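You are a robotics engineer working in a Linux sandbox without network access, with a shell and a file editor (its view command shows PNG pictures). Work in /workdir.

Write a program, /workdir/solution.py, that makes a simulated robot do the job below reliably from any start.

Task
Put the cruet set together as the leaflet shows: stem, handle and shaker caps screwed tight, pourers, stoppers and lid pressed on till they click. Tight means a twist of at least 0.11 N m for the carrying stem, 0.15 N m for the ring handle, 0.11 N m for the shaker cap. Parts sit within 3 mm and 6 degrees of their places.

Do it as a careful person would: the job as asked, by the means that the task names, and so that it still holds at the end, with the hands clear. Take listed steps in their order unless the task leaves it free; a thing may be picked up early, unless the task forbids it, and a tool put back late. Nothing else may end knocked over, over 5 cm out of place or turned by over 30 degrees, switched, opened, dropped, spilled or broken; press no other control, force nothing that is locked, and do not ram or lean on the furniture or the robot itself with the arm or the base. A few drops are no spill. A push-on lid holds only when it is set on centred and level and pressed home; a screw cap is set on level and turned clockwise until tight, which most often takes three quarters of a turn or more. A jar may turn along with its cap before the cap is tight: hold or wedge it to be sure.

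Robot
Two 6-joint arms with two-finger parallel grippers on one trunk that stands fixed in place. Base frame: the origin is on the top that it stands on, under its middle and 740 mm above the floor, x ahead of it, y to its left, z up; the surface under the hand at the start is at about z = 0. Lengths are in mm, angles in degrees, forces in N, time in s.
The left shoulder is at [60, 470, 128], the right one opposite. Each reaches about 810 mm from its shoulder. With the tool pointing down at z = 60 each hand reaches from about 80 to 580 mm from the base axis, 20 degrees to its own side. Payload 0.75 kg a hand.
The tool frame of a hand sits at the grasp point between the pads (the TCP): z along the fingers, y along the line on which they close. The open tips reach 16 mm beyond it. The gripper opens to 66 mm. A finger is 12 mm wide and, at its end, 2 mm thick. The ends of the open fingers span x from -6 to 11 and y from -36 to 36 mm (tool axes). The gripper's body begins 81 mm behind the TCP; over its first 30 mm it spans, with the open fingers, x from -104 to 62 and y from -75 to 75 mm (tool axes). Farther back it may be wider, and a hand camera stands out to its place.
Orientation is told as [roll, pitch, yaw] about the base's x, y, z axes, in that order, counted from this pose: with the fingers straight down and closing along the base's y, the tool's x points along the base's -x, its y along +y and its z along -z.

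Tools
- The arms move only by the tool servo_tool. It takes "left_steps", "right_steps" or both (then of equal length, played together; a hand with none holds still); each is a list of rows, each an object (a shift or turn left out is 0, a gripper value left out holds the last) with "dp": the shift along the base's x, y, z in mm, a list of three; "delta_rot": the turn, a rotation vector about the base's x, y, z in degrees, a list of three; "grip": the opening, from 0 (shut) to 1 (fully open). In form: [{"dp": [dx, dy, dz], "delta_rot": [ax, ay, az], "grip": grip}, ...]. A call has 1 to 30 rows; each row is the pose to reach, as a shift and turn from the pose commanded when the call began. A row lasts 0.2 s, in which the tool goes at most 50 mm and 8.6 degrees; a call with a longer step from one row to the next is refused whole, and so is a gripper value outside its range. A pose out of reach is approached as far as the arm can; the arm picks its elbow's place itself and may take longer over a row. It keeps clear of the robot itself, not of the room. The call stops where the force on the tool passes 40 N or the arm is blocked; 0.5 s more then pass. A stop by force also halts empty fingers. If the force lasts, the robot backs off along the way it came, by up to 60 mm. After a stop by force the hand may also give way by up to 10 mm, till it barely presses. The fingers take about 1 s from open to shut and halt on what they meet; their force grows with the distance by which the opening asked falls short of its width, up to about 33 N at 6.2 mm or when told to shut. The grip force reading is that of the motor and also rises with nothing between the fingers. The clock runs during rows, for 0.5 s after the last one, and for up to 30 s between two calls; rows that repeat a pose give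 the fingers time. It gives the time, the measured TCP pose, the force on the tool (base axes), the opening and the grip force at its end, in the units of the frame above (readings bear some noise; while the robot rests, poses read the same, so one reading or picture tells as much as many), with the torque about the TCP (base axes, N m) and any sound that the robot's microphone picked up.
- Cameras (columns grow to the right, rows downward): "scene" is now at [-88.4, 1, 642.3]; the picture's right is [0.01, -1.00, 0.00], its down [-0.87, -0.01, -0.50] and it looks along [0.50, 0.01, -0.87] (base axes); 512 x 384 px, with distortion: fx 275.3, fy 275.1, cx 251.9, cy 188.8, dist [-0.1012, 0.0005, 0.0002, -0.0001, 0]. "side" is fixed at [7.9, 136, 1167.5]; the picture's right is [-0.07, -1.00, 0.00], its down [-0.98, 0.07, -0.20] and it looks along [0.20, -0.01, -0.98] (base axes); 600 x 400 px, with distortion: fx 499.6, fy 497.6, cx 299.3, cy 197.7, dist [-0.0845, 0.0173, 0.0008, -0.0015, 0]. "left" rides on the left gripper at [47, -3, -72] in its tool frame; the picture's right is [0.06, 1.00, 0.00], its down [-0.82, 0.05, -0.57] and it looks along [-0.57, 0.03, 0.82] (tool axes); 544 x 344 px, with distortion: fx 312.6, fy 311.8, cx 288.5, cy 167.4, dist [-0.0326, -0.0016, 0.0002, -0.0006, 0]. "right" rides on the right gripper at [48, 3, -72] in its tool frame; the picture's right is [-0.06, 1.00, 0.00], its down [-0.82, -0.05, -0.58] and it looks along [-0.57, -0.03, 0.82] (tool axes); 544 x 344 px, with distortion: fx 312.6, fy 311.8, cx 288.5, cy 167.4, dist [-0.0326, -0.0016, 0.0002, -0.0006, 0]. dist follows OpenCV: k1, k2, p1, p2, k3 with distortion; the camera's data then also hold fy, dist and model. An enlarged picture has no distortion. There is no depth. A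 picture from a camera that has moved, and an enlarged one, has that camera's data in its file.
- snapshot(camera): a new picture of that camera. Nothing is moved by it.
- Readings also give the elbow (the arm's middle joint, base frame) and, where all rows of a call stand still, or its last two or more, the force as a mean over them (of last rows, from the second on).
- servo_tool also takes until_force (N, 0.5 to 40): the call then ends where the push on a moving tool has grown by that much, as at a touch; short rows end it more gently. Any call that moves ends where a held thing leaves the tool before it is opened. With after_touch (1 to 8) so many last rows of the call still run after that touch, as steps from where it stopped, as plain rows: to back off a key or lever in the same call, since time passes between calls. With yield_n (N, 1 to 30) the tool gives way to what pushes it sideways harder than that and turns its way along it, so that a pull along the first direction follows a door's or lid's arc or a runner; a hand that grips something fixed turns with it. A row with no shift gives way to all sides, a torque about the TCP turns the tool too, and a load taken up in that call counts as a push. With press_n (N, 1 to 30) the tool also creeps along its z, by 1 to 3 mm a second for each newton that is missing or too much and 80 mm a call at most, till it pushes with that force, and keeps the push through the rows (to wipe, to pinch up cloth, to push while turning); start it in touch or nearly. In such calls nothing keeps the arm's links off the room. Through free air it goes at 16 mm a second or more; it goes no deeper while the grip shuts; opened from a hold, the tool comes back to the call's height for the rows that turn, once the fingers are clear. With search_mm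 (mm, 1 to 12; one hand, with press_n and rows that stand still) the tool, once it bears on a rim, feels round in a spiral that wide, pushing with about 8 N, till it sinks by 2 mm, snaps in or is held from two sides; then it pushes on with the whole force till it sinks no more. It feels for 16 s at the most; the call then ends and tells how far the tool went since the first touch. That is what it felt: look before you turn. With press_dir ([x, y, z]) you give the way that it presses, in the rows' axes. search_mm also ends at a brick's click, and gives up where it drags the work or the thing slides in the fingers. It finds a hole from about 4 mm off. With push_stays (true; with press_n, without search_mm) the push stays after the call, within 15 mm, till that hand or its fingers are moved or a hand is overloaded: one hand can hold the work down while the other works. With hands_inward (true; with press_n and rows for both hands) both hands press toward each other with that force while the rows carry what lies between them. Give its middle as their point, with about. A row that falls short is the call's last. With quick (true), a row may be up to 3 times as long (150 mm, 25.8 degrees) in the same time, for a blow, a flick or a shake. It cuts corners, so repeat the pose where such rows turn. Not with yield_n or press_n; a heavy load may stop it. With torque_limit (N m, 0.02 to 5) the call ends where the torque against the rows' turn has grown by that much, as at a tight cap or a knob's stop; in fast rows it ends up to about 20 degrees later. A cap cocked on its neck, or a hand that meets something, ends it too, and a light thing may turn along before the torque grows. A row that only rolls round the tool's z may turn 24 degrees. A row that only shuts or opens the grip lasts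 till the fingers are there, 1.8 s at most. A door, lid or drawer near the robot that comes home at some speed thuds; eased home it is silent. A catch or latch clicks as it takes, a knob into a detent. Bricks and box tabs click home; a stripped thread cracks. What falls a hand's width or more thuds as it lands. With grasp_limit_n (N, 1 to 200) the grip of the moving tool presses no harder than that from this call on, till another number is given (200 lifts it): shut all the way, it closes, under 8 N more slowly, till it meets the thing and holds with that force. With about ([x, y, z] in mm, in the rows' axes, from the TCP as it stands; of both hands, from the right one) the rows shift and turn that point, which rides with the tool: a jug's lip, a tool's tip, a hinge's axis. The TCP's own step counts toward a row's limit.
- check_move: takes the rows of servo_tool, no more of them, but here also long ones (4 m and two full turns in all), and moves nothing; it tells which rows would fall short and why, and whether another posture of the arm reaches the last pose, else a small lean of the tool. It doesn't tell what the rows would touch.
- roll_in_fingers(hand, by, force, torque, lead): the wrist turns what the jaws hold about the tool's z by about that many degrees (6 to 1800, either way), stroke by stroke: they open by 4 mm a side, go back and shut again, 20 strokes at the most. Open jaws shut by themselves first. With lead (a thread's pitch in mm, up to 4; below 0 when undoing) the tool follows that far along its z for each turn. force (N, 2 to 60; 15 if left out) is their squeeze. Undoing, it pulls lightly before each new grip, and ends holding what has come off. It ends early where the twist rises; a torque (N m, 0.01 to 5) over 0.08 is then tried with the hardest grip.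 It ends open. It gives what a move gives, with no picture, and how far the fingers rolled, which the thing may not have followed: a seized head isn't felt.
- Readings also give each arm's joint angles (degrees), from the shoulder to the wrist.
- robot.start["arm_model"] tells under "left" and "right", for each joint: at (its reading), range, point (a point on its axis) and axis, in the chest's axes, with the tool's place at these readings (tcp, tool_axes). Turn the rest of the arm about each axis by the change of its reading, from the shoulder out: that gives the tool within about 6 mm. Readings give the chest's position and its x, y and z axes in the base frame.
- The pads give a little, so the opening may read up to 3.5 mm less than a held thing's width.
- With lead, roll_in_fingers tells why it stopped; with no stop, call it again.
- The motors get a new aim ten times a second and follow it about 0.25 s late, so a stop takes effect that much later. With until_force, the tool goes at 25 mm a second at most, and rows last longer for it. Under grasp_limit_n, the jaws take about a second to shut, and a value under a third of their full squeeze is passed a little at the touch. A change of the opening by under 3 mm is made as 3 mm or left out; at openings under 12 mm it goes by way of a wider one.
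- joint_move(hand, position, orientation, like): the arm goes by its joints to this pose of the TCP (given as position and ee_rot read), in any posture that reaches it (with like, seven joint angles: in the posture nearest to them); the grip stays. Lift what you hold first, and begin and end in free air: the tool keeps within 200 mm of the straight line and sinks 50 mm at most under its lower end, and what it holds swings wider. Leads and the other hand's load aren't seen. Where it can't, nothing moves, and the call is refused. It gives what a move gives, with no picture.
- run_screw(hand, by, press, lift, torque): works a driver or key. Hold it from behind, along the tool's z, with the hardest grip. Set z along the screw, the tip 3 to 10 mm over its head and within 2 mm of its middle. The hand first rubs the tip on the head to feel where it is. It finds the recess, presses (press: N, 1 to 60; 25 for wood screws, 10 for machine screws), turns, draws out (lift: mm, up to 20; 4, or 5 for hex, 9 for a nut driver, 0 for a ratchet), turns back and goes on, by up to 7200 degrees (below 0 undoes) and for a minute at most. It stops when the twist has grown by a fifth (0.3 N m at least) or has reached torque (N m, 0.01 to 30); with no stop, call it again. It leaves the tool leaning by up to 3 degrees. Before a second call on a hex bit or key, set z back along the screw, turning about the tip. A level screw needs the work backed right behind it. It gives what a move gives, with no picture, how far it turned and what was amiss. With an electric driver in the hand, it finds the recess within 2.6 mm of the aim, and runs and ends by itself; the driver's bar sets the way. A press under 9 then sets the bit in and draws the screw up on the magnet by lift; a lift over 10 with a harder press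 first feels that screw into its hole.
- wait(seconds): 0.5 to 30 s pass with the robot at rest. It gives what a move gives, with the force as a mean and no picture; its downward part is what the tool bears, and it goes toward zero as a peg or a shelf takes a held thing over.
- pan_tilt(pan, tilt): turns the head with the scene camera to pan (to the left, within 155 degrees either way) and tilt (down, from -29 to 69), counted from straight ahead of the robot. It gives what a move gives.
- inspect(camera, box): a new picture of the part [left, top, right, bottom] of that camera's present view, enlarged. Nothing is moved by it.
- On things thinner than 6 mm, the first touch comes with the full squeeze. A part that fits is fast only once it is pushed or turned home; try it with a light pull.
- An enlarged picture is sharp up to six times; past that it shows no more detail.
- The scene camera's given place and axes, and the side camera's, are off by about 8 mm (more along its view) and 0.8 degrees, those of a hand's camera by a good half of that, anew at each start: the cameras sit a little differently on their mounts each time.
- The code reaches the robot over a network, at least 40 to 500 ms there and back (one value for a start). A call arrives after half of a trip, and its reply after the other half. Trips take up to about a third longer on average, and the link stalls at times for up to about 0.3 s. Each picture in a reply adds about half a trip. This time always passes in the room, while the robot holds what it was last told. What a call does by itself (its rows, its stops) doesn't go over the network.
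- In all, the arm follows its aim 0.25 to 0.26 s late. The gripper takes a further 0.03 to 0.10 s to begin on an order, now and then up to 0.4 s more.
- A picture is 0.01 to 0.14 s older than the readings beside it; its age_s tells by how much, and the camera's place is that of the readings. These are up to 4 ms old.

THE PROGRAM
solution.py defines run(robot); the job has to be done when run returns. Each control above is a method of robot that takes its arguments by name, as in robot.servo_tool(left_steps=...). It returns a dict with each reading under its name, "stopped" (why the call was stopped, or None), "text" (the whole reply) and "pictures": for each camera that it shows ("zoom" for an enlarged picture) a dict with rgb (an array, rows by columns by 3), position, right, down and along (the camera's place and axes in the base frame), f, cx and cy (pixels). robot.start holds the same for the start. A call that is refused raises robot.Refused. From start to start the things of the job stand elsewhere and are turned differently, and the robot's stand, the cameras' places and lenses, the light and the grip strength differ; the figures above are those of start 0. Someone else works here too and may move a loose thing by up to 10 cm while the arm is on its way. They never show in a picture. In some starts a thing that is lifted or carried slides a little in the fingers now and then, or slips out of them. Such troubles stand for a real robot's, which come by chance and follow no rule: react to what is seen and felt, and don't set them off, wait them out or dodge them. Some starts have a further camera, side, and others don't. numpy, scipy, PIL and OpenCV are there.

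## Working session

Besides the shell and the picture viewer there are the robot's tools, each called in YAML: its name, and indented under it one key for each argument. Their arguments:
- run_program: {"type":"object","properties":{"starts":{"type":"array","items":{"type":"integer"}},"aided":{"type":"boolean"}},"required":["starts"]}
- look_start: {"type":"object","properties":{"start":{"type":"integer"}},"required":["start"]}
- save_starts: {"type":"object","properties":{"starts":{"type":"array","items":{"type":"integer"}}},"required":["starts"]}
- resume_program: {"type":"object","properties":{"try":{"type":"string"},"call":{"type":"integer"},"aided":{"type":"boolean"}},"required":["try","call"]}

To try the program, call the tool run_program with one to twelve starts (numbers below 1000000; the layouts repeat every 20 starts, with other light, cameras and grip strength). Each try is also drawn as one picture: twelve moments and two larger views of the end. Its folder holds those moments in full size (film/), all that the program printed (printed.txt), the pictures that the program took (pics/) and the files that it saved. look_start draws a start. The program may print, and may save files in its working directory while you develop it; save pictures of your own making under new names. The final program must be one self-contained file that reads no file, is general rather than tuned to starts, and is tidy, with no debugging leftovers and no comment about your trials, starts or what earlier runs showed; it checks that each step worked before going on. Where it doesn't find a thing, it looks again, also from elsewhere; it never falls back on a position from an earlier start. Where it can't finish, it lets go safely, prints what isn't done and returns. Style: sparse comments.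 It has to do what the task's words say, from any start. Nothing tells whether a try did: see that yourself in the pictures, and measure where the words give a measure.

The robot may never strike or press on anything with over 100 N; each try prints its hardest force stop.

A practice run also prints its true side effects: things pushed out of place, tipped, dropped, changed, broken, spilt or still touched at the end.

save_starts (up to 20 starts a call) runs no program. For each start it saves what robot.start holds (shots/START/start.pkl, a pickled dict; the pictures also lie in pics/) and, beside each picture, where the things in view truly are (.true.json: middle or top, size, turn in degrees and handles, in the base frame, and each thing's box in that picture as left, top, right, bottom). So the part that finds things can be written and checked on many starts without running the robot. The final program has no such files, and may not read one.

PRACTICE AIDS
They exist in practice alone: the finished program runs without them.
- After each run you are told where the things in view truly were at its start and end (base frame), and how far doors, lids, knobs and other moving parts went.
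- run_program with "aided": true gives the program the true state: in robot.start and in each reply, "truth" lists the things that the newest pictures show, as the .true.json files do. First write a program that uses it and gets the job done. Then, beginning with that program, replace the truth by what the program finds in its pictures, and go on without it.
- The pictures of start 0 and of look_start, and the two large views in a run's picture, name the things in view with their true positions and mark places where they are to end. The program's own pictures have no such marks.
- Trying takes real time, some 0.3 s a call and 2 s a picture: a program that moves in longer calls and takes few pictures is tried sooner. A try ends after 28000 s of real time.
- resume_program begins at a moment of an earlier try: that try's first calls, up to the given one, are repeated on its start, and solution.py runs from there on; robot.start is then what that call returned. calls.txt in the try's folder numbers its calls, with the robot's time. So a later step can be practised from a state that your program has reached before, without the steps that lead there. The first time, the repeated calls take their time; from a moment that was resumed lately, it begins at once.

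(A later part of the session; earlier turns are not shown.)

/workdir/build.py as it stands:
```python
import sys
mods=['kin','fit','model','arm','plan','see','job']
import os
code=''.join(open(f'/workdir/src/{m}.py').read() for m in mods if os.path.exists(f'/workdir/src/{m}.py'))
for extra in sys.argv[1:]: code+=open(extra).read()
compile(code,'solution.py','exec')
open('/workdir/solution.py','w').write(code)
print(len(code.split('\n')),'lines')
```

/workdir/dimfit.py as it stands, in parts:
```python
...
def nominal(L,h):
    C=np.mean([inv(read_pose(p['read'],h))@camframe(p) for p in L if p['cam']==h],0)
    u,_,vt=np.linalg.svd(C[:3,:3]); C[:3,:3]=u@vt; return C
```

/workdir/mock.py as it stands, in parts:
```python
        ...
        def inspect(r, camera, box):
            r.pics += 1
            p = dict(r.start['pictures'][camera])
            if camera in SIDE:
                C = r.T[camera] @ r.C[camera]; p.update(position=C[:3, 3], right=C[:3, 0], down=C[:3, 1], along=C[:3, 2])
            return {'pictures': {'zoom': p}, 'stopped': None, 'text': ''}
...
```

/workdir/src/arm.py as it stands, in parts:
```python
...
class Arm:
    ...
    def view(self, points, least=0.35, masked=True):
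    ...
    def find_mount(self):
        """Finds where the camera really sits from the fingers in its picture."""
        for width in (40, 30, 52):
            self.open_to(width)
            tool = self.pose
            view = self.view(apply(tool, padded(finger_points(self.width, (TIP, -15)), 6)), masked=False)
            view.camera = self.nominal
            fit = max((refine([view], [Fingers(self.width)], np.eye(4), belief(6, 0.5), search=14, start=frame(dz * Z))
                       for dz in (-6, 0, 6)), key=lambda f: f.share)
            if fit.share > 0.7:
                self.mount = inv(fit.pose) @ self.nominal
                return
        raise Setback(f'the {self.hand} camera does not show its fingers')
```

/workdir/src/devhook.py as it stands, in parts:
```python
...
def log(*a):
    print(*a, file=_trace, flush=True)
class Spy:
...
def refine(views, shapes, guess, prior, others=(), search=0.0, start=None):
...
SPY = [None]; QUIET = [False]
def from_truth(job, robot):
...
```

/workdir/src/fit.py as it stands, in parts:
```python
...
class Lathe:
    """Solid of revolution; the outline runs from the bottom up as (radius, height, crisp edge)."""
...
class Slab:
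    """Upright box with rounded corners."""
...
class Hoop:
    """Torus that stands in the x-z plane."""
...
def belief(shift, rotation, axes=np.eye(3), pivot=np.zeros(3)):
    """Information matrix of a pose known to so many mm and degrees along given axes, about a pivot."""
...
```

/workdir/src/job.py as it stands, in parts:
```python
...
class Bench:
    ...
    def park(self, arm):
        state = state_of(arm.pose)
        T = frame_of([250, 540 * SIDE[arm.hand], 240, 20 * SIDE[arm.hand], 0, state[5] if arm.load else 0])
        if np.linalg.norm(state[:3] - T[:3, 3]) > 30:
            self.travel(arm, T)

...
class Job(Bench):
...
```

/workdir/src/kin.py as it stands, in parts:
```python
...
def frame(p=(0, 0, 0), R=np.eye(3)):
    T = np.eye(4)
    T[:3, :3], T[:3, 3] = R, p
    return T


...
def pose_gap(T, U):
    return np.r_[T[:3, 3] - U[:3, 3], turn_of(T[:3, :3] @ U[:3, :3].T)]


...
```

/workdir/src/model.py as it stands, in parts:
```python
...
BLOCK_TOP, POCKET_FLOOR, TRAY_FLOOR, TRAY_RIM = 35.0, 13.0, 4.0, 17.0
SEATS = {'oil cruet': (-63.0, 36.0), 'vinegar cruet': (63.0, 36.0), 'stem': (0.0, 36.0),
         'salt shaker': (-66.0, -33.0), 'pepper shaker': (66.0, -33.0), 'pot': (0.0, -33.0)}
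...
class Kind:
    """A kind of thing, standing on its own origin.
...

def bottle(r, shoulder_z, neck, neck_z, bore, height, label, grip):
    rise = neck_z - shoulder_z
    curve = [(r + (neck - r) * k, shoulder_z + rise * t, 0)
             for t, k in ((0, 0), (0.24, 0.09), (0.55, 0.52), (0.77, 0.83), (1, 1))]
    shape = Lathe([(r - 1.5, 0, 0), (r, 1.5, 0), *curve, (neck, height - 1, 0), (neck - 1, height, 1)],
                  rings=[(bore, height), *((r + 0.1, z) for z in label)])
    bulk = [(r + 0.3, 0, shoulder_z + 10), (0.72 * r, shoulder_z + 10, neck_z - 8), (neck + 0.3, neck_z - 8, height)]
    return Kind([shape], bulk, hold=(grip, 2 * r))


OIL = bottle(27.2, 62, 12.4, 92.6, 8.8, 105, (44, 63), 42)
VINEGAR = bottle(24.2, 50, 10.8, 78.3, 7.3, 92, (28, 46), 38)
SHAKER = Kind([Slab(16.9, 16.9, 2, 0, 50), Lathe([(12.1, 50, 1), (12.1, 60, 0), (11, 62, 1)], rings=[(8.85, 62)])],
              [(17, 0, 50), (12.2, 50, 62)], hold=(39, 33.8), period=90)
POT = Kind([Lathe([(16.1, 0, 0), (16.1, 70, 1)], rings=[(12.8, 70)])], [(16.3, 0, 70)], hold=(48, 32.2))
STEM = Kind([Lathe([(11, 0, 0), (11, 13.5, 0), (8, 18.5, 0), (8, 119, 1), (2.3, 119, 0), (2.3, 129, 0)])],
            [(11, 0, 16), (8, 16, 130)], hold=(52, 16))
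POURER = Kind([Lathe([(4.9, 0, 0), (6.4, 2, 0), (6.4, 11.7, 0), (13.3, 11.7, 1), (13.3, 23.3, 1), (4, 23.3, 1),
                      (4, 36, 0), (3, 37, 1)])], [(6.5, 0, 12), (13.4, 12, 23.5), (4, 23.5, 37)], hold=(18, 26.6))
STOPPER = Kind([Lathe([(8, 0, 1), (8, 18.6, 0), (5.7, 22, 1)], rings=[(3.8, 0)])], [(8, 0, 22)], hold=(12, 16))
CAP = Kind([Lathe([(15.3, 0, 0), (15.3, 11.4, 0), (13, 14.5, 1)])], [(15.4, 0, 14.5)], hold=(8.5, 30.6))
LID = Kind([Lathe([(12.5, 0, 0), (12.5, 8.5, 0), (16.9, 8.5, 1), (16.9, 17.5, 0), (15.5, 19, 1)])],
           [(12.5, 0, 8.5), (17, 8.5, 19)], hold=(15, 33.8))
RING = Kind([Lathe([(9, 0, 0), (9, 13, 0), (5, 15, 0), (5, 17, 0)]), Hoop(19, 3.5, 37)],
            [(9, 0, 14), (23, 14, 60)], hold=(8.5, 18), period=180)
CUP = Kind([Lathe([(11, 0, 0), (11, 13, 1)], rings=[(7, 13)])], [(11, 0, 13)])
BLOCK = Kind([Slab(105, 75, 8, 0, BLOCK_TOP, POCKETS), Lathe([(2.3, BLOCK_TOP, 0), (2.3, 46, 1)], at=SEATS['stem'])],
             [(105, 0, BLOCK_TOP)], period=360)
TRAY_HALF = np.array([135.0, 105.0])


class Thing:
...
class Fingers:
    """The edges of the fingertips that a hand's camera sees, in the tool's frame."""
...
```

View /workdir/tmp/a.png

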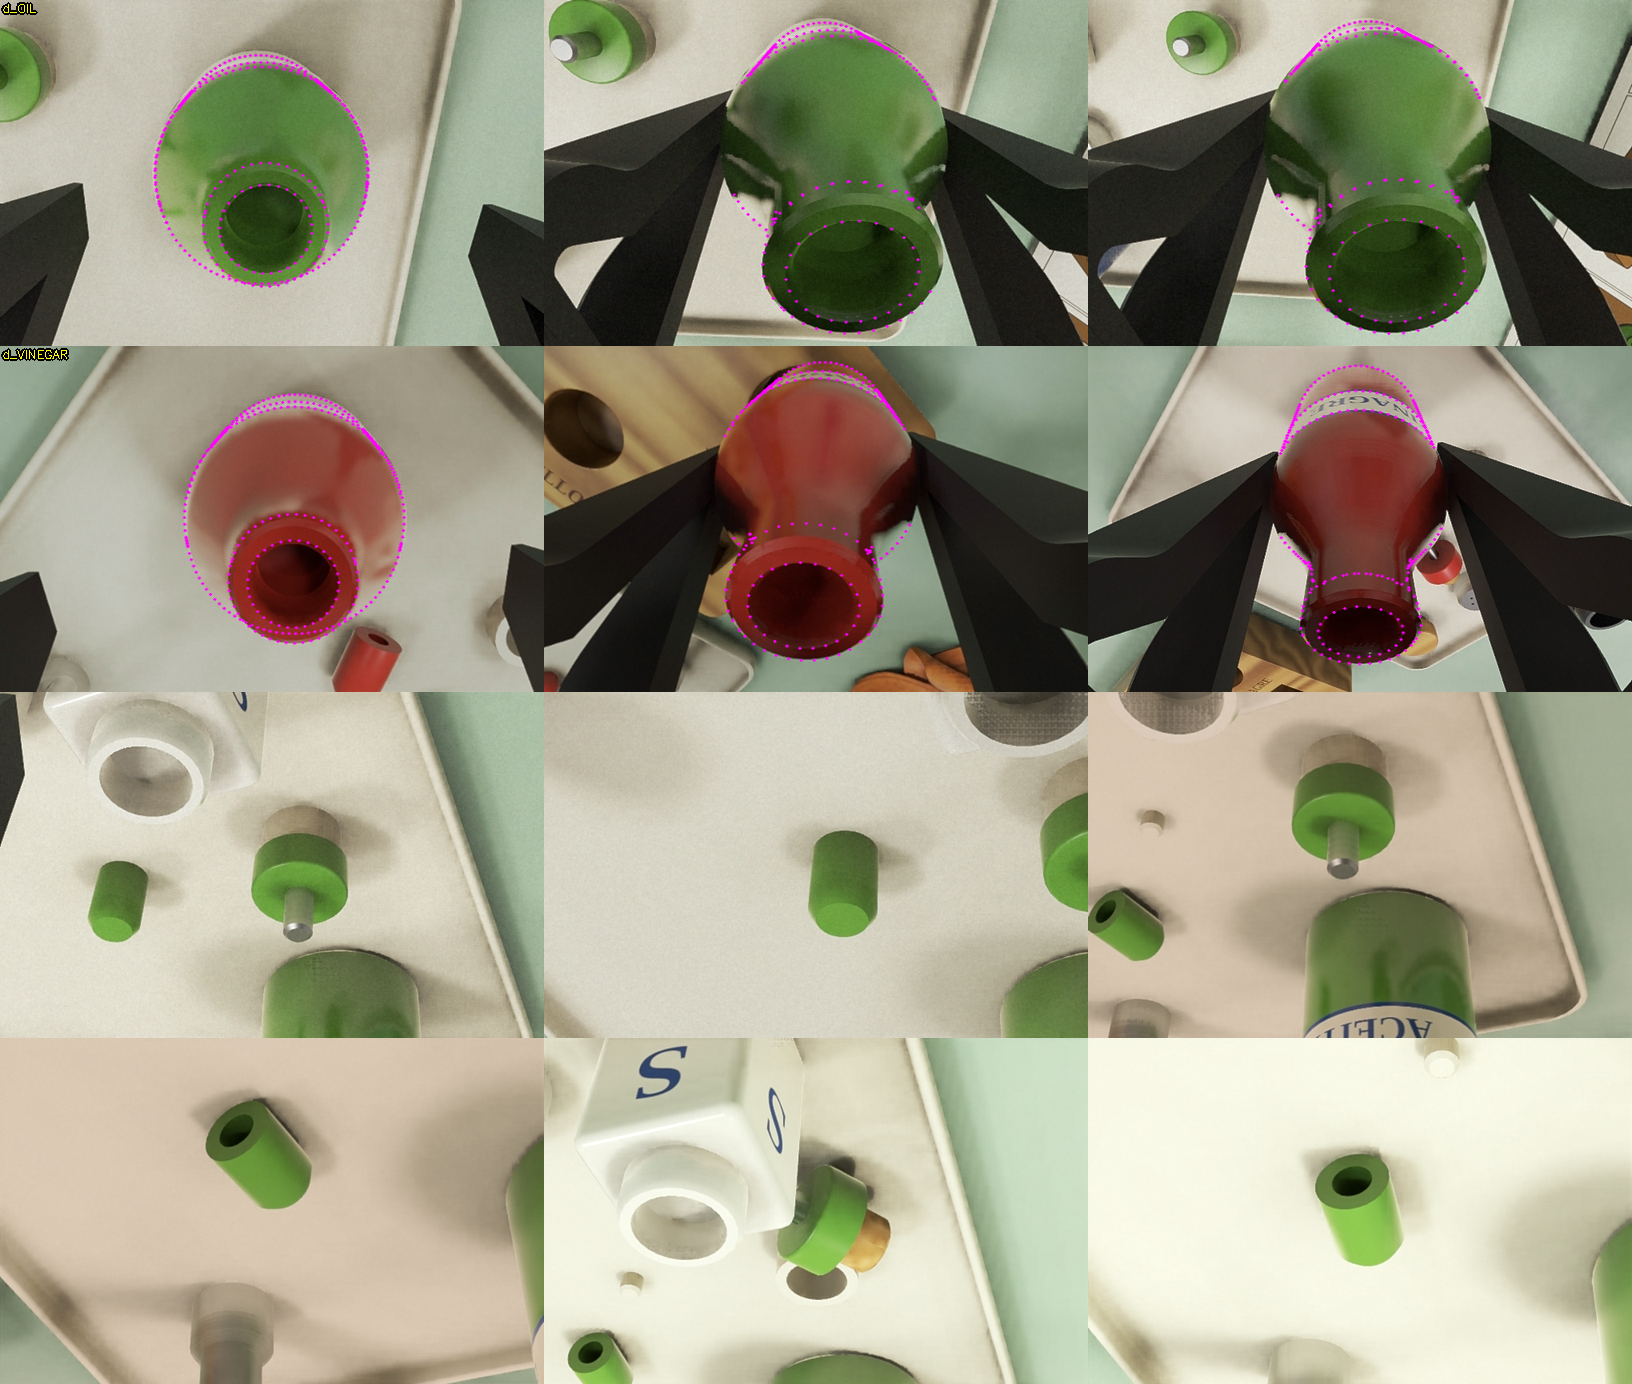

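```bash
cd /workdir
python3 - <<'E'
import re
s=open('src/model.py').read()
a=s.index('def bottle(');b=s.index('CUP = ')
s=s[:a]+'''def bottle(r, shoulder_z, neck, neck_z, bore, height, label, grip):
    rise = neck_z - shoulder_z
    curve = [(r + (neck - r) * k, shoulder_z + rise * t, 0)
             for t, k in ((0, 0), (0.24, 0.09), (0.55, 0.55), (0.77, 0.88), (1, 1))]
    shape = Lathe([(r - 1.5, 0, 0), (r, 1.5, 0), *curve, (neck, height - 1, 0), (neck - 0.9, height, 0)],
                  rings=[(bore, height), *((r + 0.1, z) for z in label)])
    bulk = [(r + 0.3, 0, shoulder_z + 10), (0.72 * r, shoulder_z + 10, neck_z - 8), (neck + 0.3, neck_z - 8, height)]
    return Kind([shape], bulk, hold=(grip, 2 * r))


def pourer(cork):
    shape = Lathe([(cork - 1.1, 0, 0), (cork, 1.1, 0), (cork, 12, 0), (13.4, 12, 1), (13.4, 22.7, 0), (12.8, 23.3, 1),
                   (3.15, 23.3, 0), (3.15, 36.5, 0), (2.5, 37.2, 1)])
    return Kind([shape], [(cork, 0, 12), (13.4, 12, 23.3), (3.2, 23.3, 37.2)], hold=(18, 26.8))


OIL = bottle(27.25, 62.5, 12.3, 92.4, 9.0, 105, (44, 62.7), 42)
VINEGAR = bottle(24.25, 50.3, 10.75, 79.5, 7.5, 92, (30, 47), 38)
OIL_POURER, VINEGAR_POURER = pourer(8.1), pourer(6.6)
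SHAKER = Kind([Slab(16.9, 16.9, 2, 0, 50), Lathe([(12.1, 50, 1), (12.1, 60, 0), (11, 62, 1)], rings=[(8.85, 62)])],
              [(17, 0, 50), (12.2, 50, 62)], hold=(39, 33.8), period=90)
POT = Kind([Lathe([(16.1, 0, 0), (16.1, 70, 1)], rings=[(12.8, 70)])], [(16.3, 0, 70)], hold=(48, 32.2))
STEM = Kind([Lathe([(11, 0, 0), (11, 14, 0), (8, 18.5, 0), (8, 119.5, 0), (7.4, 120.1, 1), (2.9, 120.1, 0),
                    (2.9, 129.4, 0), (2.3, 130, 1)])], [(11, 0, 16), (8, 16, 130)], hold=(52, 16))
STOPPER = Kind([Lathe([(8, 0, 1), (8, 18.6, 0), (5.7, 22, 1)], rings=[(3.8, 0)])], [(8, 0, 22)], hold=(12, 16))
CAP = Kind([Lathe([(15.3, 0, 0), (15.3, 11.4, 0), (13, 14.5, 1)])], [(15.4, 0, 14.5)], hold=(8.5, 30.6))
LID = Kind([Lathe([(12.5, 0, 0), (12.5, 8, 0), (17, 8, 1), (17, 17.3, 0), (16.5, 18.5, 0), (15.3, 19, 0)])],
           [(12.5, 0, 8), (17, 8, 19)], hold=(14, 34))
RING = Kind([Lathe([(9, 0, 0), (9, 13, 0), (5, 15, 0), (5, 17, 0)]), Hoop(19, 3.5, 37)],
            [(9, 0, 14), (23, 14, 60)], hold=(8.5, 18), period=180)
'''+s[b:]
s=s.replace("Lathe([(2.3, BLOCK_TOP, 0), (2.3, 46, 1)], at=SEATS['stem'])","Lathe([(2.9, BLOCK_TOP, 0), (2.9, 46, 1)], at=SEATS['stem'])")
open('src/model.py','w').write(s)
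s=open('src/arm.py').read()
s=s.replace('''            fit = max((refine([view], [Fingers(self.width)], np.eye(4), belief(6, 0.5), search=14, start=frame(dz * Z))
                       for dz in (-6, 0, 6)), key=lambda f: f.share)
            if fit.share > 0.7:''','''            starts = [frame(d * self.nominal[:3, 2]) for d in range(-24, 25, 4)]
            fit = max((refine([view], [Fingers(self.width)], np.eye(4), belief(8, 0.5), search=14, start=T)
                       for T in starts), key=lambda f: f.share)
            if fit.share > 0.8:''')
open('src/arm.py','w').write(s)
E
cat > exp/e16.py <<'E'
def run(robot):
    import pickle
    raw=robot; robot = SPY[0] = Spy(robot)
    job = Job(robot); from_truth(job, robot)
    for arm in job.arms[::-1]: job.park(arm)
    out=[]
    for v in (108,192):
        for u in (30,170,310):
            r=robot.inspect(camera='scene',box=[u,v,u+171,v+128]); p=dict(r['pictures']['zoom']); p['rgb']=cv2.imencode('.png',p['rgb'])[1]; p['truth']=r.get('truth'); out.append(p)
    for arm in job.arms:
        arm.find_mount(); log(arm.hand,pose_gap(arm.mount,arm.nominal))
    pickle.dump(dict(tiles=out,start={k:v for k,v in raw.start['pictures']['scene'].items() if k!='rgb'},head=raw.start['head pan, tilt'] if 'head pan, tilt' in raw.start else list(raw.start),truth=raw.start['truth']),open('tiles.pkl','wb'))
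E
sed -i 's/OIL_POURER, VINEGAR_POURER = pourer(8.1), pourer(6.6)/OIL_POURER, VINEGAR_POURER = pourer(8.1), pourer(6.6)\nPOURER = VINEGAR_POURER/' src/model.py
python3 build.py src/devhook.py exp/e16.py
```

```text
1393 lines
```

run_program:
  starts: [120,121,122,124,125,126,127,128,129,130,131,132]
  aided: true

```text
start 120: the program ran to its end; ended at 17 s after 14 calls; force stops 0; side effects: none; picture: runs/019_start120/film.png
truly, at the start (base frame, mm): cruet block middle [259.0, -60.0, 23.0], turned 4.0 degrees; oil cruet middle [357.0, 249.0, 57.0], turned -87.0 degrees; vinegar cruet middle [376.0, -329.0, 50.0], turned -82.0 degrees; salt shaker middle [197.0, 257.0, 35.0], turned -87.0 degrees; pepper shaker middle [220.0, -367.0, 35.0], turned -82.0 degrees; toothpick pot middle [203.0, 135.0, 39.0], turned -87.0 degrees; carrying stem middle [377.0, 145.0, 69.0], turned -87.0 degrees; ring handle middle [377.0, -228.0, 34.0], turned -82.0 degrees; oil pourer middle [277.0, 260.0, 24.0], turned -87.0 degrees; oil stopper middle [280.0, 200.0, 15.0], turned -87.0 degrees; vinegar pourer middle [277.0, -315.0, 17.0], turned -122.0 degrees; vinegar stopper middle [320.0, -310.0, 12.0], turned 105.0 degrees; shaker cap middle [200.0, 197.0, 11.0], turned -87.0 degrees; shaker cap middle [212.0, -308.0, 11.0], turned -82.0 degrees; toothpick lid middle [203.0, -247.0, 14.0], turned -82.0 degrees; parts tray middle [285.0, 201.0, 9.0], turned -87.0 degrees
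truly, at the end (base frame, mm): cruet block middle [259.0, -60.0, 23.0], turned 4.0 degrees; oil cruet middle [357.0, 249.0, 57.0], turned -87.0 degrees; vinegar cruet middle [376.0, -329.0, 50.0], turned -82.0 degrees; salt shaker middle [197.0, 257.0, 35.0], turned -87.0 degrees; pepper shaker middle [220.0, -367.0, 35.0], turned -82.0 degrees; toothpick pot middle [203.0, 135.0, 39.0], turned -87.0 degrees; carrying stem middle [377.0, 145.0, 69.0], turned -87.0 degrees; ring handle middle [377.0, -228.0, 34.0], turned -82.0 degrees; oil pourer middle [277.0, 260.0, 24.0], turned -87.0 degrees; oil stopper middle [280.0, 200.0, 15.0], turned -87.0 degrees; vinegar pourer middle [277.0, -315.0, 17.0], turned -122.0 degrees; vinegar stopper middle [320.0, -310.0, 12.0], turned 105.0 degrees; shaker cap middle [200.0, 197.0, 11.0], turned -87.0 degrees; shaker cap middle [212.0, -308.0, 11.0], turned -82.0 degrees; toothpick lid middle [203.0, -247.0, 14.0], turned -82.0 degrees; parts tray middle [296.0, -296.0, 9.0], turned -82.0 degrees

start 121: the program ran to its end; ended at 10 s after 14 calls; force stops 0; side effects: none; picture: runs/019_start121/film.png
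truly, at the start (base frame, mm): cruet block middle [278.0, -37.0, 23.0], turned -88.0 degrees; oil cruet middle [355.0, 245.0, 57.0], turned -90.0 degrees; vinegar cruet middle [373.0, -315.0, 50.0], turned -88.0 degrees; salt shaker middle [195.0, 260.0, 35.0], turned -90.0 degrees; pepper shaker middle [214.0, -336.0, 35.0], turned -88.0 degrees; toothpick pot middle [195.0, 138.0, 39.0], turned -90.0 degrees; carrying stem middle [370.0, 140.0, 69.0], turned -90.0 degrees; ring handle middle [384.0, -214.0, 34.0], turned -88.0 degrees; oil pourer middle [275.0, 260.0, 24.0], turned -90.0 degrees; oil stopper middle [311.0, 171.0, 12.0], turned -174.0 degrees; vinegar pourer middle [262.0, -280.0, 17.0], turned -13.0 degrees; vinegar stopper middle [314.0, -293.0, 12.0], turned -124.0 degrees; shaker cap middle [195.0, 200.0, 11.0], turned -90.0 degrees; shaker cap middle [211.0, -276.0, 11.0], turned -88.0 degrees; toothpick lid middle [209.0, -214.0, 14.0], turned -88.0 degrees; parts tray middle [296.0, -273.0, 9.0], turned -88.0 degrees
truly, at the end (base frame, mm): cruet block middle [278.0, -37.0, 23.0], turned -88.0 degrees; oil cruet middle [355.0, 245.0, 57.0], turned -90.0 degrees; vinegar cruet middle [373.0, -315.0, 50.0], turned -88.0 degrees; salt shaker middle [195.0, 260.0, 35.0], turned -90.0 degrees; pepper shaker middle [214.0, -336.0, 35.0], turned -88.0 degrees; toothpick pot middle [195.0, 138.0, 39.0], turned -90.0 degrees; carrying stem middle [370.0, 140.0, 69.0], turned -90.0 degrees; ring handle middle [384.0, -214.0, 34.0], turned -88.0 degrees; oil pourer middle [275.0, 260.0, 24.0], turned -90.0 degrees; oil stopper middle [311.0, 171.0, 12.0], turned -174.0 degrees; vinegar pourer middle [262.0, -280.0, 17.0], turned -13.0 degrees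; vinegar stopper middle [314.0, -293.0, 12.0], turned -124.0 degrees; shaker cap middle [195.0, 200.0, 11.0], turned -90.0 degrees; shaker cap middle [211.0, -276.0, 11.0], turned -88.0 degrees; toothpick lid middle [209.0, -214.0, 14.0], turned -88.0 degrees; parts tray middle [296.0, -273.0, 9.0], turned -88.0 degrees

start 122: the program ran to its end; ended at 17 s after 14 calls; force stops 0; side effects: none; picture: runs/019_start122/film.png
truly, at the start (base frame, mm): cruet block middle [350.0, -39.0, 23.0], turned -152.0 degrees; oil cruet middle [466.0, 252.0, 57.0], turned -91.0 degrees; vinegar cruet middle [455.0, -345.0, 50.0], turned -90.0 degrees; salt shaker middle [307.0, 269.0, 35.0], turned -91.0 degrees; pepper shaker middle [295.0, -360.0, 35.0], turned -90.0 degrees; toothpick pot middle [305.0, 147.0, 39.0], turned -91.0 degrees; carrying stem middle [480.0, 147.0, 69.0], turned -91.0 degrees; ring handle middle [470.0, -245.0, 34.0], turned -90.0 degrees; oil pourer middle [361.0, 276.0, 17.0], turned -141.0 degrees; oil stopper middle [420.0, 181.0, 12.0], turned 107.0 degrees; vinegar pourer middle [375.0, -360.0, 24.0], turned -90.0 degrees; vinegar stopper middle [427.0, -278.0, 12.0], turned 34.0 degrees; shaker cap middle [306.0, 209.0, 11.0], turned -91.0 degrees; shaker cap middle [295.0, -300.0, 11.0], turned -90.0 degrees; toothpick lid middle [295.0, -238.0, 14.0], turned -90.0 degrees; parts tray middle [380.0, -300.0, 9.0], turned -90.0 degrees
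truly, at the end (base frame, mm): cruet block middle [350.0, -39.0, 23.0], turned -152.0 degrees; oil cruet middle [466.0, 252.0, 57.0], turned -91.0 degrees; vinegar cruet middle [455.0, -345.0, 50.0], turned -90.0 degrees; salt shaker middle [307.0, 269.0, 35.0], turned -91.0 degrees; pepper shaker middle [295.0, -360.0, 35.0], turned -90.0 degrees; toothpick pot middle [305.0, 147.0, 39.0], turned -91.0 degrees; carrying stem middle [480.0, 147.0, 69.0], turned -91.0 degrees; ring handle middle [470.0, -245.0, 34.0], turned -90.0 degrees; oil pourer middle [361.0, 276.0, 17.0], turned -141.0 degrees; oil stopper middle [420.0, 181.0, 12.0], turned 107.0 degrees; vinegar pourer middle [375.0, -360.0, 24.0], turned -90.0 degrees; vinegar stopper middle [427.0, -278.0, 12.0], turned 34.0 degrees; shaker cap middle [306.0, 209.0, 11.0], turned -91.0 degrees; shaker cap middle [295.0, -300.0, 11.0], turned -90.0 degrees; toothpick lid middle [295.0, -238.0, 14.0], turned -90.0 degrees; parts tray middle [380.0, -300.0, 9.0], turned -90.0 degrees

start 124: the program ran to its end; ended at 12 s after 14 calls; force stops 0; side effects: none; picture: runs/019_start124/film.png
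truly, at the start (base frame, mm): cruet block middle [329.0, -14.0, 23.0], turned -87.0 degrees; oil cruet middle [417.0, 246.0, 57.0], turned 73.0 degrees; vinegar cruet middle [416.0, -290.0, 50.0], turned -90.0 degrees; salt shaker middle [255.0, 306.0, 35.0], turned -90.0 degrees; pepper shaker middle [256.0, -304.0, 35.0], turned -90.0 degrees; toothpick pot middle [255.0, 184.0, 39.0], turned -90.0 degrees; carrying stem middle [430.0, 185.0, 69.0], turned -90.0 degrees; ring handle middle [431.0, -190.0, 34.0], turned -90.0 degrees; oil pourer middle [303.0, 291.0, 17.0], turned -129.0 degrees; oil stopper middle [335.0, 245.0, 15.0], turned -90.0 degrees; vinegar pourer middle [336.0, -304.0, 24.0], turned -90.0 degrees; vinegar stopper middle [336.0, -244.0, 15.0], turned -90.0 degrees; shaker cap middle [255.0, 246.0, 11.0], turned -90.0 degrees; shaker cap middle [256.0, -244.0, 11.0], turned -90.0 degrees; toothpick lid middle [256.0, -182.0, 14.0], turned -90.0 degrees; parts tray middle [341.0, -244.0, 9.0], turned -90.0 degrees
truly, at the end (base frame, mm): cruet block middle [329.0, -14.0, 23.0], turned -87.0 degrees; oil cruet middle [417.0, 246.0, 57.0], turned 73.0 degrees; vinegar cruet middle [416.0, -290.0, 50.0], turned -90.0 degrees; salt shaker middle [255.0, 306.0, 35.0], turned -90.0 degrees; pepper shaker middle [256.0, -304.0, 35.0], turned -90.0 degrees; toothpick pot middle [255.0, 184.0, 39.0], turned -90.0 degrees; carrying stem middle [430.0, 185.0, 69.0], turned -90.0 degrees; ring handle middle [431.0, -190.0, 34.0], turned -90.0 degrees; oil pourer middle [303.0, 291.0, 17.0], turned -129.0 degrees; oil stopper middle [335.0, 245.0, 15.0], turned -90.0 degrees; vinegar pourer middle [336.0, -304.0, 24.0], turned -90.0 degrees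; vinegar stopper middle [336.0, -244.0, 15.0], turned -90.0 degrees; shaker cap middle [255.0, 246.0, 11.0], turned -90.0 degrees; shaker cap middle [256.0, -244.0, 11.0], turned -90.0 degrees; toothpick lid middle [256.0, -182.0, 14.0], turned -90.0 degrees; parts tray middle [341.0, -244.0, 9.0], turned -90.0 degrees

start 125: the program ran to its end; ended at 15 s after 14 calls; force stops 0; side effects: none; picture: runs/019_start125/film.png
truly, at the start (base frame, mm): cruet block middle [273.0, -30.0, 23.0], turned 9.0 degrees; oil cruet middle [355.0, 245.0, 57.0], turned -90.0 degrees; vinegar cruet middle [349.0, -342.0, 50.0], turned -91.0 degrees; salt shaker middle [195.0, 260.0, 35.0], turned -90.0 degrees; pepper shaker middle [189.0, -356.0, 35.0], turned -91.0 degrees; toothpick pot middle [195.0, 138.0, 39.0], turned -90.0 degrees; carrying stem middle [370.0, 140.0, 69.0], turned -90.0 degrees; ring handle middle [365.0, -243.0, 34.0], turned -91.0 degrees; oil pourer middle [275.0, 260.0, 24.0], turned -90.0 degrees; oil stopper middle [281.0, 186.0, 12.0], turned 100.0 degrees; vinegar pourer middle [269.0, -357.0, 24.0], turned -91.0 degrees; vinegar stopper middle [292.0, -305.0, 12.0], turned -110.0 degrees; shaker cap middle [195.0, 200.0, 11.0], turned -90.0 degrees; shaker cap middle [190.0, -296.0, 11.0], turned -91.0 degrees; toothpick lid middle [190.0, -234.0, 14.0], turned -91.0 degrees; leaflet middle [532.0, 262.0, 133.0], turned -91.0 degrees
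truly, at the end (base frame, mm): cruet block middle [273.0, -30.0, 23.0], turned 9.0 degrees; oil cruet middle [355.0, 245.0, 57.0], turned -90.0 degrees; vinegar cruet middle [349.0, -342.0, 50.0], turned -91.0 degrees; salt shaker middle [195.0, 260.0, 35.0], turned -90.0 degrees; pepper shaker middle [189.0, -356.0, 35.0], turned -91.0 degrees; toothpick pot middle [195.0, 138.0, 39.0], turned -90.0 degrees; carrying stem middle [370.0, 140.0, 69.0], turned -90.0 degrees; ring handle middle [365.0, -243.0, 34.0], turned -91.0 degrees; oil pourer middle [275.0, 260.0, 24.0], turned -90.0 degrees; oil stopper middle [281.0, 186.0, 12.0], turned 100.0 degrees; vinegar pourer middle [269.0, -357.0, 24.0], turned -91.0 degrees; vinegar stopper middle [292.0, -305.0, 12.0], turned -110.0 degrees; shaker cap middle [195.0, 200.0, 11.0], turned -90.0 degrees; shaker cap middle [190.0, -296.0, 11.0], turned -91.0 degrees; toothpick lid middle [190.0, -234.0, 14.0], turned -91.0 degrees; parts tray middle [275.0, -297.0, 9.0], turned -91.0 degrees

start 126: the program ran to its end; ended at 12 s after 14 calls; force stops 0; side effects: none; picture: runs/019_start126/film.png
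truly, at the start (base frame, mm): cruet block middle [273.0, -42.0, 23.0], turned -91.0 degrees; oil cruet middle [356.0, 219.0, 57.0], turned -166.0 degrees; vinegar cruet middle [354.0, -342.0, 50.0], turned -95.0 degrees; salt shaker middle [195.0, 249.0, 35.0], turned -86.0 degrees; pepper shaker middle [193.0, -344.0, 35.0], turned -95.0 degrees; toothpick pot middle [204.0, 127.0, 39.0], turned -86.0 degrees; carrying stem middle [378.0, 142.0, 69.0], turned -86.0 degrees; ring handle middle [377.0, -243.0, 34.0], turned -95.0 degrees; oil pourer middle [275.0, 255.0, 24.0], turned -86.0 degrees; oil stopper middle [279.0, 195.0, 15.0], turned -86.0 degrees; vinegar pourer middle [273.0, -350.0, 24.0], turned -95.0 degrees; vinegar stopper middle [249.0, -295.0, 12.0], turned -167.0 degrees; shaker cap middle [200.0, 189.0, 11.0], turned -86.0 degrees; shaker cap middle [198.0, -284.0, 11.0], turned -95.0 degrees; toothpick lid middle [203.0, -222.0, 14.0], turned -95.0 degrees; parts tray middle [284.0, 195.0, 9.0], turned -86.0 degrees
truly, at the end (base frame, mm): cruet block middle [273.0, -42.0, 23.0], turned -91.0 degrees; oil cruet middle [356.0, 219.0, 57.0], turned -166.0 degrees; vinegar cruet middle [354.0, -342.0, 50.0], turned -95.0 degrees; salt shaker middle [195.0, 249.0, 35.0], turned -86.0 degrees; pepper shaker middle [193.0, -344.0, 35.0], turned -95.0 degrees; toothpick pot middle [204.0, 127.0, 39.0], turned -86.0 degrees; carrying stem middle [378.0, 142.0, 69.0], turned -86.0 degrees; ring handle middle [377.0, -243.0, 34.0], turned -95.0 degrees; oil pourer middle [275.0, 255.0, 24.0], turned -86.0 degrees; oil stopper middle [279.0, 195.0, 15.0], turned -86.0 degrees; vinegar pourer middle [273.0, -350.0, 24.0], turned -95.0 degrees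; vinegar stopper middle [249.0, -295.0, 12.0], turned -167.0 degrees; shaker cap middle [200.0, 189.0, 11.0], turned -86.0 degrees; shaker cap middle [198.0, -284.0, 11.0], turned -95.0 degrees; toothpick lid middle [203.0, -222.0, 14.0], turned -95.0 degrees; parts tray middle [283.0, -291.0, 9.0], turned -95.0 degrees

start 127: the program ran to its end; ended at 13 s after 14 calls; force stops 0; side effects: none; picture: runs/019_start127/film.png
truly, at the start (base frame, mm): cruet block middle [278.0, -53.0, 23.0], turned -72.0 degrees; oil cruet middle [356.0, 247.0, 57.0], turned -100.0 degrees; vinegar cruet middle [365.0, -357.0, 50.0], turned -89.0 degrees; salt shaker middle [200.0, 289.0, 35.0], turned -100.0 degrees; pepper shaker middle [205.0, -374.0, 35.0], turned -89.0 degrees; toothpick pot middle [180.0, 169.0, 39.0], turned -100.0 degrees; carrying stem middle [353.0, 141.0, 69.0], turned -100.0 degrees; ring handle middle [379.0, -257.0, 34.0], turned -89.0 degrees; oil pourer middle [299.0, 192.0, 17.0], turned 173.0 degrees; oil stopper middle [241.0, 193.0, 12.0], turned -25.0 degrees; vinegar pourer middle [307.0, -342.0, 17.0], turned 80.0 degrees; vinegar stopper middle [250.0, -300.0, 12.0], turned -58.0 degrees; shaker cap middle [190.0, 230.0, 11.0], turned -100.0 degrees; shaker cap middle [204.0, -314.0, 11.0], turned -89.0 degrees; toothpick lid middle [204.0, -252.0, 14.0], turned -89.0 degrees; leaflet middle [551.0, 242.0, 133.0], turned -93.0 degrees
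truly, at the end (base frame, mm): cruet block middle [278.0, -53.0, 23.0], turned -72.0 degrees; oil cruet middle [356.0, 247.0, 57.0], turned -100.0 degrees; vinegar cruet middle [365.0, -357.0, 50.0], turned -89.0 degrees; salt shaker middle [200.0, 289.0, 35.0], turned -100.0 degrees; pepper shaker middle [205.0, -374.0, 35.0], turned -89.0 degrees; toothpick pot middle [180.0, 169.0, 39.0], turned -100.0 degrees; carrying stem middle [353.0, 141.0, 69.0], turned -100.0 degrees; ring handle middle [379.0, -257.0, 34.0], turned -89.0 degrees; oil pourer middle [299.0, 192.0, 17.0], turned 173.0 degrees; oil stopper middle [241.0, 193.0, 12.0], turned -25.0 degrees; vinegar pourer middle [307.0, -342.0, 17.0], turned 80.0 degrees; vinegar stopper middle [250.0, -300.0, 12.0], turned -58.0 degrees; shaker cap middle [190.0, 230.0, 11.0], turned -100.0 degrees; shaker cap middle [204.0, -314.0, 11.0], turned -89.0 degrees; toothpick lid middle [204.0, -252.0, 14.0], turned -89.0 degrees; parts tray middle [289.0, -313.0, 9.0], turned -89.0 degrees

start 128: the program ran to its end; ended at 15 s after 14 calls; force stops 0; side effects: none; picture: runs/019_start128/film.png
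truly, at the start (base frame, mm): cruet block middle [235.0, -77.0, 23.0], turned 174.0 degrees; oil cruet middle [355.0, 245.0, 57.0], turned -90.0 degrees; vinegar cruet middle [362.0, -346.0, 50.0], turned -92.0 degrees; salt shaker middle [195.0, 260.0, 35.0], turned -90.0 degrees; pepper shaker middle [202.0, -357.0, 35.0], turned -92.0 degrees; toothpick pot middle [195.0, 138.0, 39.0], turned -90.0 degrees; carrying stem middle [370.0, 140.0, 69.0], turned -90.0 degrees; ring handle middle [380.0, -247.0, 34.0], turned -92.0 degrees; oil pourer middle [275.0, 260.0, 24.0], turned -90.0 degrees; oil stopper middle [279.0, 172.0, 12.0], turned 175.0 degrees; vinegar pourer middle [260.0, -316.0, 17.0], turned 12.0 degrees; vinegar stopper middle [308.0, -292.0, 12.0], turned -6.0 degrees; shaker cap middle [195.0, 200.0, 11.0], turned -90.0 degrees; shaker cap middle [204.0, -297.0, 11.0], turned -92.0 degrees; toothpick lid middle [205.0, -235.0, 14.0], turned -92.0 degrees; parts tray middle [289.0, -299.0, 9.0], turned -92.0 degrees
truly, at the end (base frame, mm): cruet block middle [235.0, -77.0, 23.0], turned 174.0 degrees; oil cruet middle [355.0, 245.0, 57.0], turned -90.0 degrees; vinegar cruet middle [362.0, -346.0, 50.0], turned -92.0 degrees; salt shaker middle [195.0, 260.0, 35.0], turned -90.0 degrees; pepper shaker middle [202.0, -357.0, 35.0], turned -92.0 degrees; toothpick pot middle [195.0, 138.0, 39.0], turned -90.0 degrees; carrying stem middle [370.0, 140.0, 69.0], turned -90.0 degrees; ring handle middle [380.0, -247.0, 34.0], turned -92.0 degrees; oil pourer middle [275.0, 260.0, 24.0], turned -90.0 degrees; oil stopper middle [279.0, 172.0, 12.0], turned 175.0 degrees; vinegar pourer middle [260.0, -316.0, 17.0], turned 12.0 degrees;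 vinegar stopper middle [308.0, -292.0, 12.0], turned -6.0 degrees; shaker cap middle [195.0, 200.0, 11.0], turned -90.0 degrees; shaker cap middle [204.0, -297.0, 11.0], turned -92.0 degrees; toothpick lid middle [205.0, -235.0, 14.0], turned -92.0 degrees; parts tray middle [289.0, -299.0, 9.0], turned -92.0 degrees

start 129: the program ran to its end; ended at 14 s after 14 calls; force stops 0; side effects: none; picture: runs/019_start129/film.png
truly, at the start (base frame, mm): cruet block middle [243.0, -19.0, 23.0], turned 3.0 degrees; oil cruet middle [362.0, 289.0, 57.0], turned -94.0 degrees; vinegar cruet middle [368.0, -295.0, 50.0], turned -90.0 degrees; salt shaker middle [203.0, 315.0, 35.0], turned -94.0 degrees; pepper shaker middle [208.0, -310.0, 35.0], turned -90.0 degrees; toothpick pot middle [195.0, 193.0, 39.0], turned -94.0 degrees; carrying stem middle [370.0, 184.0, 69.0], turned -94.0 degrees; ring handle middle [383.0, -195.0, 34.0], turned -90.0 degrees; oil pourer middle [283.0, 310.0, 24.0], turned -94.0 degrees; oil stopper middle [326.0, 234.0, 12.0], turned -94.0 degrees; vinegar pourer middle [262.0, -319.0, 17.0], turned -64.0 degrees; vinegar stopper middle [288.0, -250.0, 15.0], turned -90.0 degrees; shaker cap middle [199.0, 255.0, 11.0], turned -94.0 degrees; shaker cap middle [208.0, -250.0, 11.0], turned -90.0 degrees; toothpick lid middle [208.0, -188.0, 14.0], turned -90.0 degrees; parts tray middle [293.0, -250.0, 9.0], turned -90.0 degrees
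truly, at the end (base frame, mm): cruet block middle [243.0, -19.0, 23.0], turned 3.0 degrees; oil cruet middle [362.0, 289.0, 57.0], turned -94.0 degrees; vinegar cruet middle [368.0, -295.0, 50.0], turned -90.0 degrees; salt shaker middle [203.0, 315.0, 35.0], turned -94.0 degrees; pepper shaker middle [208.0, -310.0, 35.0], turned -90.0 degrees; toothpick pot middle [195.0, 193.0, 39.0], turned -94.0 degrees; carrying stem middle [370.0, 184.0, 69.0], turned -94.0 degrees; ring handle middle [383.0, -195.0, 34.0], turned -90.0 degrees; oil pourer middle [283.0, 310.0, 24.0], turned -94.0 degrees; oil stopper middle [326.0, 234.0, 12.0], turned -94.0 degrees; vinegar pourer middle [262.0, -319.0, 17.0], turned -64.0 degrees; vinegar stopper middle [288.0, -250.0, 15.0], turned -90.0 degrees; shaker cap middle [199.0, 255.0, 11.0], turned -94.0 degrees; shaker cap middle [208.0, -250.0, 11.0], turned -90.0 degrees; toothpick lid middle [208.0, -188.0, 14.0], turned -90.0 degrees; parts tray middle [284.0, 250.0, 9.0], turned -94.0 degrees

start 130: the program ran to its end; ended at 10 s after 14 calls; force stops 0; side effects: none; picture: runs/019_start130/film.png
truly, at the start (base frame, mm): cruet block middle [169.0, -15.0, 23.0], turned -95.0 degrees; oil cruet middle [257.0, 296.0, 57.0], turned -90.0 degrees; vinegar cruet middle [255.0, -295.0, 50.0], turned -90.0 degrees; salt shaker middle [97.0, 310.0, 35.0], turned -90.0 degrees; pepper shaker middle [95.0, -310.0, 35.0], turned -90.0 degrees; toothpick pot middle [98.0, 188.0, 39.0], turned -90.0 degrees; carrying stem middle [273.0, 191.0, 69.0], turned -90.0 degrees; ring handle middle [270.0, -195.0, 34.0], turned -90.0 degrees; oil pourer middle [177.0, 310.0, 24.0], turned -90.0 degrees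; oil stopper middle [208.0, 242.0, 12.0], turned -38.0 degrees; vinegar pourer middle [152.0, -299.0, 17.0], turned -149.0 degrees; vinegar stopper middle [195.0, -265.0, 12.0], turned 83.0 degrees; shaker cap middle [97.0, 250.0, 11.0], turned -90.0 degrees; shaker cap middle [95.0, -250.0, 11.0], turned -90.0 degrees; toothpick lid middle [95.0, -188.0, 14.0], turned -90.0 degrees; leaflet middle [452.0, 257.0, 133.0], turned -92.0 degrees
truly, at the end (base frame, mm): cruet block middle [169.0, -15.0, 23.0], turned -95.0 degrees; oil cruet middle [257.0, 296.0, 57.0], turned -90.0 degrees; vinegar cruet middle [255.0, -295.0, 50.0], turned -90.0 degrees; salt shaker middle [97.0, 310.0, 35.0], turned -90.0 degrees; pepper shaker middle [95.0, -310.0, 35.0], turned -90.0 degrees; toothpick pot middle [98.0, 188.0, 39.0], turned -90.0 degrees; carrying stem middle [273.0, 191.0, 69.0], turned -90.0 degrees; ring handle middle [270.0, -195.0, 34.0], turned -90.0 degrees; oil pourer middle [177.0, 310.0, 24.0], turned -90.0 degrees; oil stopper middle [208.0, 242.0, 12.0], turned -38.0 degrees; vinegar pourer middle [152.0, -299.0, 17.0], turned -149.0 degrees; vinegar stopper middle [195.0, -265.0, 12.0], turned 83.0 degrees; shaker cap middle [97.0, 250.0, 11.0], turned -90.0 degrees; shaker cap middle [95.0, -250.0, 11.0], turned -90.0 degrees; toothpick lid middle [95.0, -188.0, 14.0], turned -90.0 degrees; leaflet middle [452.0, 257.0, 133.0], turned -92.0 degrees

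start 131: the program ran to its end; ended at 15 s after 14 calls; force stops 0; side effects: none; picture: runs/019_start131/film.png
truly, at the start (base frame, mm): cruet block middle [241.0, -49.0, 23.0], turned -114.0 degrees; oil cruet middle [342.0, 220.0, 57.0], turned 9.0 degrees; vinegar cruet middle [355.0, -345.0, 50.0], turned -90.0 degrees; salt shaker middle [195.0, 260.0, 35.0], turned -90.0 degrees; pepper shaker middle [195.0, -360.0, 35.0], turned -90.0 degrees; toothpick pot middle [195.0, 138.0, 39.0], turned -90.0 degrees; carrying stem middle [370.0, 140.0, 69.0], turned -90.0 degrees; ring handle middle [370.0, -245.0, 34.0], turned -90.0 degrees; oil pourer middle [275.0, 260.0, 24.0], turned -90.0 degrees; oil stopper middle [249.0, 182.0, 12.0], turned 13.0 degrees; vinegar pourer middle [251.0, -348.0, 17.0], turned -104.0 degrees; vinegar stopper middle [301.0, -278.0, 12.0], turned -127.0 degrees; shaker cap middle [195.0, 200.0, 11.0], turned -90.0 degrees; shaker cap middle [195.0, -300.0, 11.0], turned -90.0 degrees; toothpick lid middle [195.0, -238.0, 14.0], turned -90.0 degrees; parts tray middle [280.0, 200.0, 9.0], turned -90.0 degrees
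truly, at the end (base frame, mm): cruet block middle [241.0, -49.0, 23.0], turned -114.0 degrees; oil cruet middle [342.0, 220.0, 57.0], turned 9.0 degrees; vinegar cruet middle [355.0, -345.0, 50.0], turned -90.0 degrees; salt shaker middle [195.0, 260.0, 35.0], turned -90.0 degrees; pepper shaker middle [195.0, -360.0, 35.0], turned -90.0 degrees; toothpick pot middle [195.0, 138.0, 39.0], turned -90.0 degrees; carrying stem middle [370.0, 140.0, 69.0], turned -90.0 degrees; ring handle middle [370.0, -245.0, 34.0], turned -90.0 degrees; oil pourer middle [275.0, 260.0, 24.0], turned -90.0 degrees; oil stopper middle [249.0, 182.0, 12.0], turned 13.0 degrees; vinegar pourer middle [251.0, -348.0, 17.0], turned -104.0 degrees; vinegar stopper middle [301.0, -278.0, 12.0], turned -127.0 degrees; shaker cap middle [195.0, 200.0, 11.0], turned -90.0 degrees; shaker cap middle [195.0, -300.0, 11.0], turned -90.0 degrees; toothpick lid middle [195.0, -238.0, 14.0], turned -90.0 degrees; parts tray middle [280.0, -300.0, 9.0], turned -90.0 degrees

start 132: the program ran to its end; ended at 17 s after 14 calls; force stops 0; side effects: none; picture: runs/019_start132/film.png
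truly, at the start (base frame, mm): cruet block middle [265.0, -5.0, 23.0], turned -85.0 degrees; oil cruet middle [351.0, 297.0, 57.0], turned -87.0 degrees; vinegar cruet middle [355.0, -295.0, 50.0], turned -90.0 degrees; salt shaker middle [190.0, 304.0, 35.0], turned -87.0 degrees; pepper shaker middle [195.0, -310.0, 35.0], turned -90.0 degrees; toothpick pot middle [197.0, 182.0, 39.0], turned -87.0 degrees; carrying stem middle [371.0, 193.0, 69.0], turned -87.0 degrees; ring handle middle [370.0, -195.0, 34.0], turned -90.0 degrees; oil pourer middle [313.0, 237.0, 17.0], turned -176.0 degrees; oil stopper middle [273.0, 248.0, 15.0], turned -87.0 degrees; vinegar pourer middle [275.0, -310.0, 24.0], turned -90.0 degrees; vinegar stopper middle [275.0, -250.0, 15.0], turned -90.0 degrees; shaker cap middle [194.0, 244.0, 11.0], turned -87.0 degrees; shaker cap middle [195.0, -250.0, 11.0], turned -90.0 degrees; toothpick lid middle [195.0, -188.0, 14.0], turned -90.0 degrees; parts tray middle [278.0, 248.0, 9.0], turned -87.0 degrees
truly, at the end (base frame, mm): cruet block middle [265.0, -5.0, 23.0], turned -85.0 degrees; oil cruet middle [351.0, 297.0, 57.0], turned -87.0 degrees; vinegar cruet middle [355.0, -295.0, 50.0], turned -90.0 degrees; salt shaker middle [190.0, 304.0, 35.0], turned -87.0 degrees; pepper shaker middle [195.0, -310.0, 35.0], turned -90.0 degrees; toothpick pot middle [197.0, 182.0, 39.0], turned -87.0 degrees; carrying stem middle [371.0, 193.0, 69.0], turned -87.0 degrees; ring handle middle [370.0, -195.0, 34.0], turned -90.0 degrees; oil pourer middle [313.0, 237.0, 17.0], turned -176.0 degrees; oil stopper middle [273.0, 248.0, 15.0], turned -87.0 degrees; vinegar pourer middle [275.0, -310.0, 24.0], turned -90.0 degrees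; vinegar stopper middle [275.0, -250.0, 15.0], turned -90.0 degrees; shaker cap middle [194.0, 244.0, 11.0], turned -87.0 degrees; shaker cap middle [195.0, -250.0, 11.0], turned -90.0 degrees; toothpick lid middle [195.0, -188.0, 14.0], turned -90.0 degrees; parts tray middle [278.0, 248.0, 9.0], turned -87.0 degrees
```

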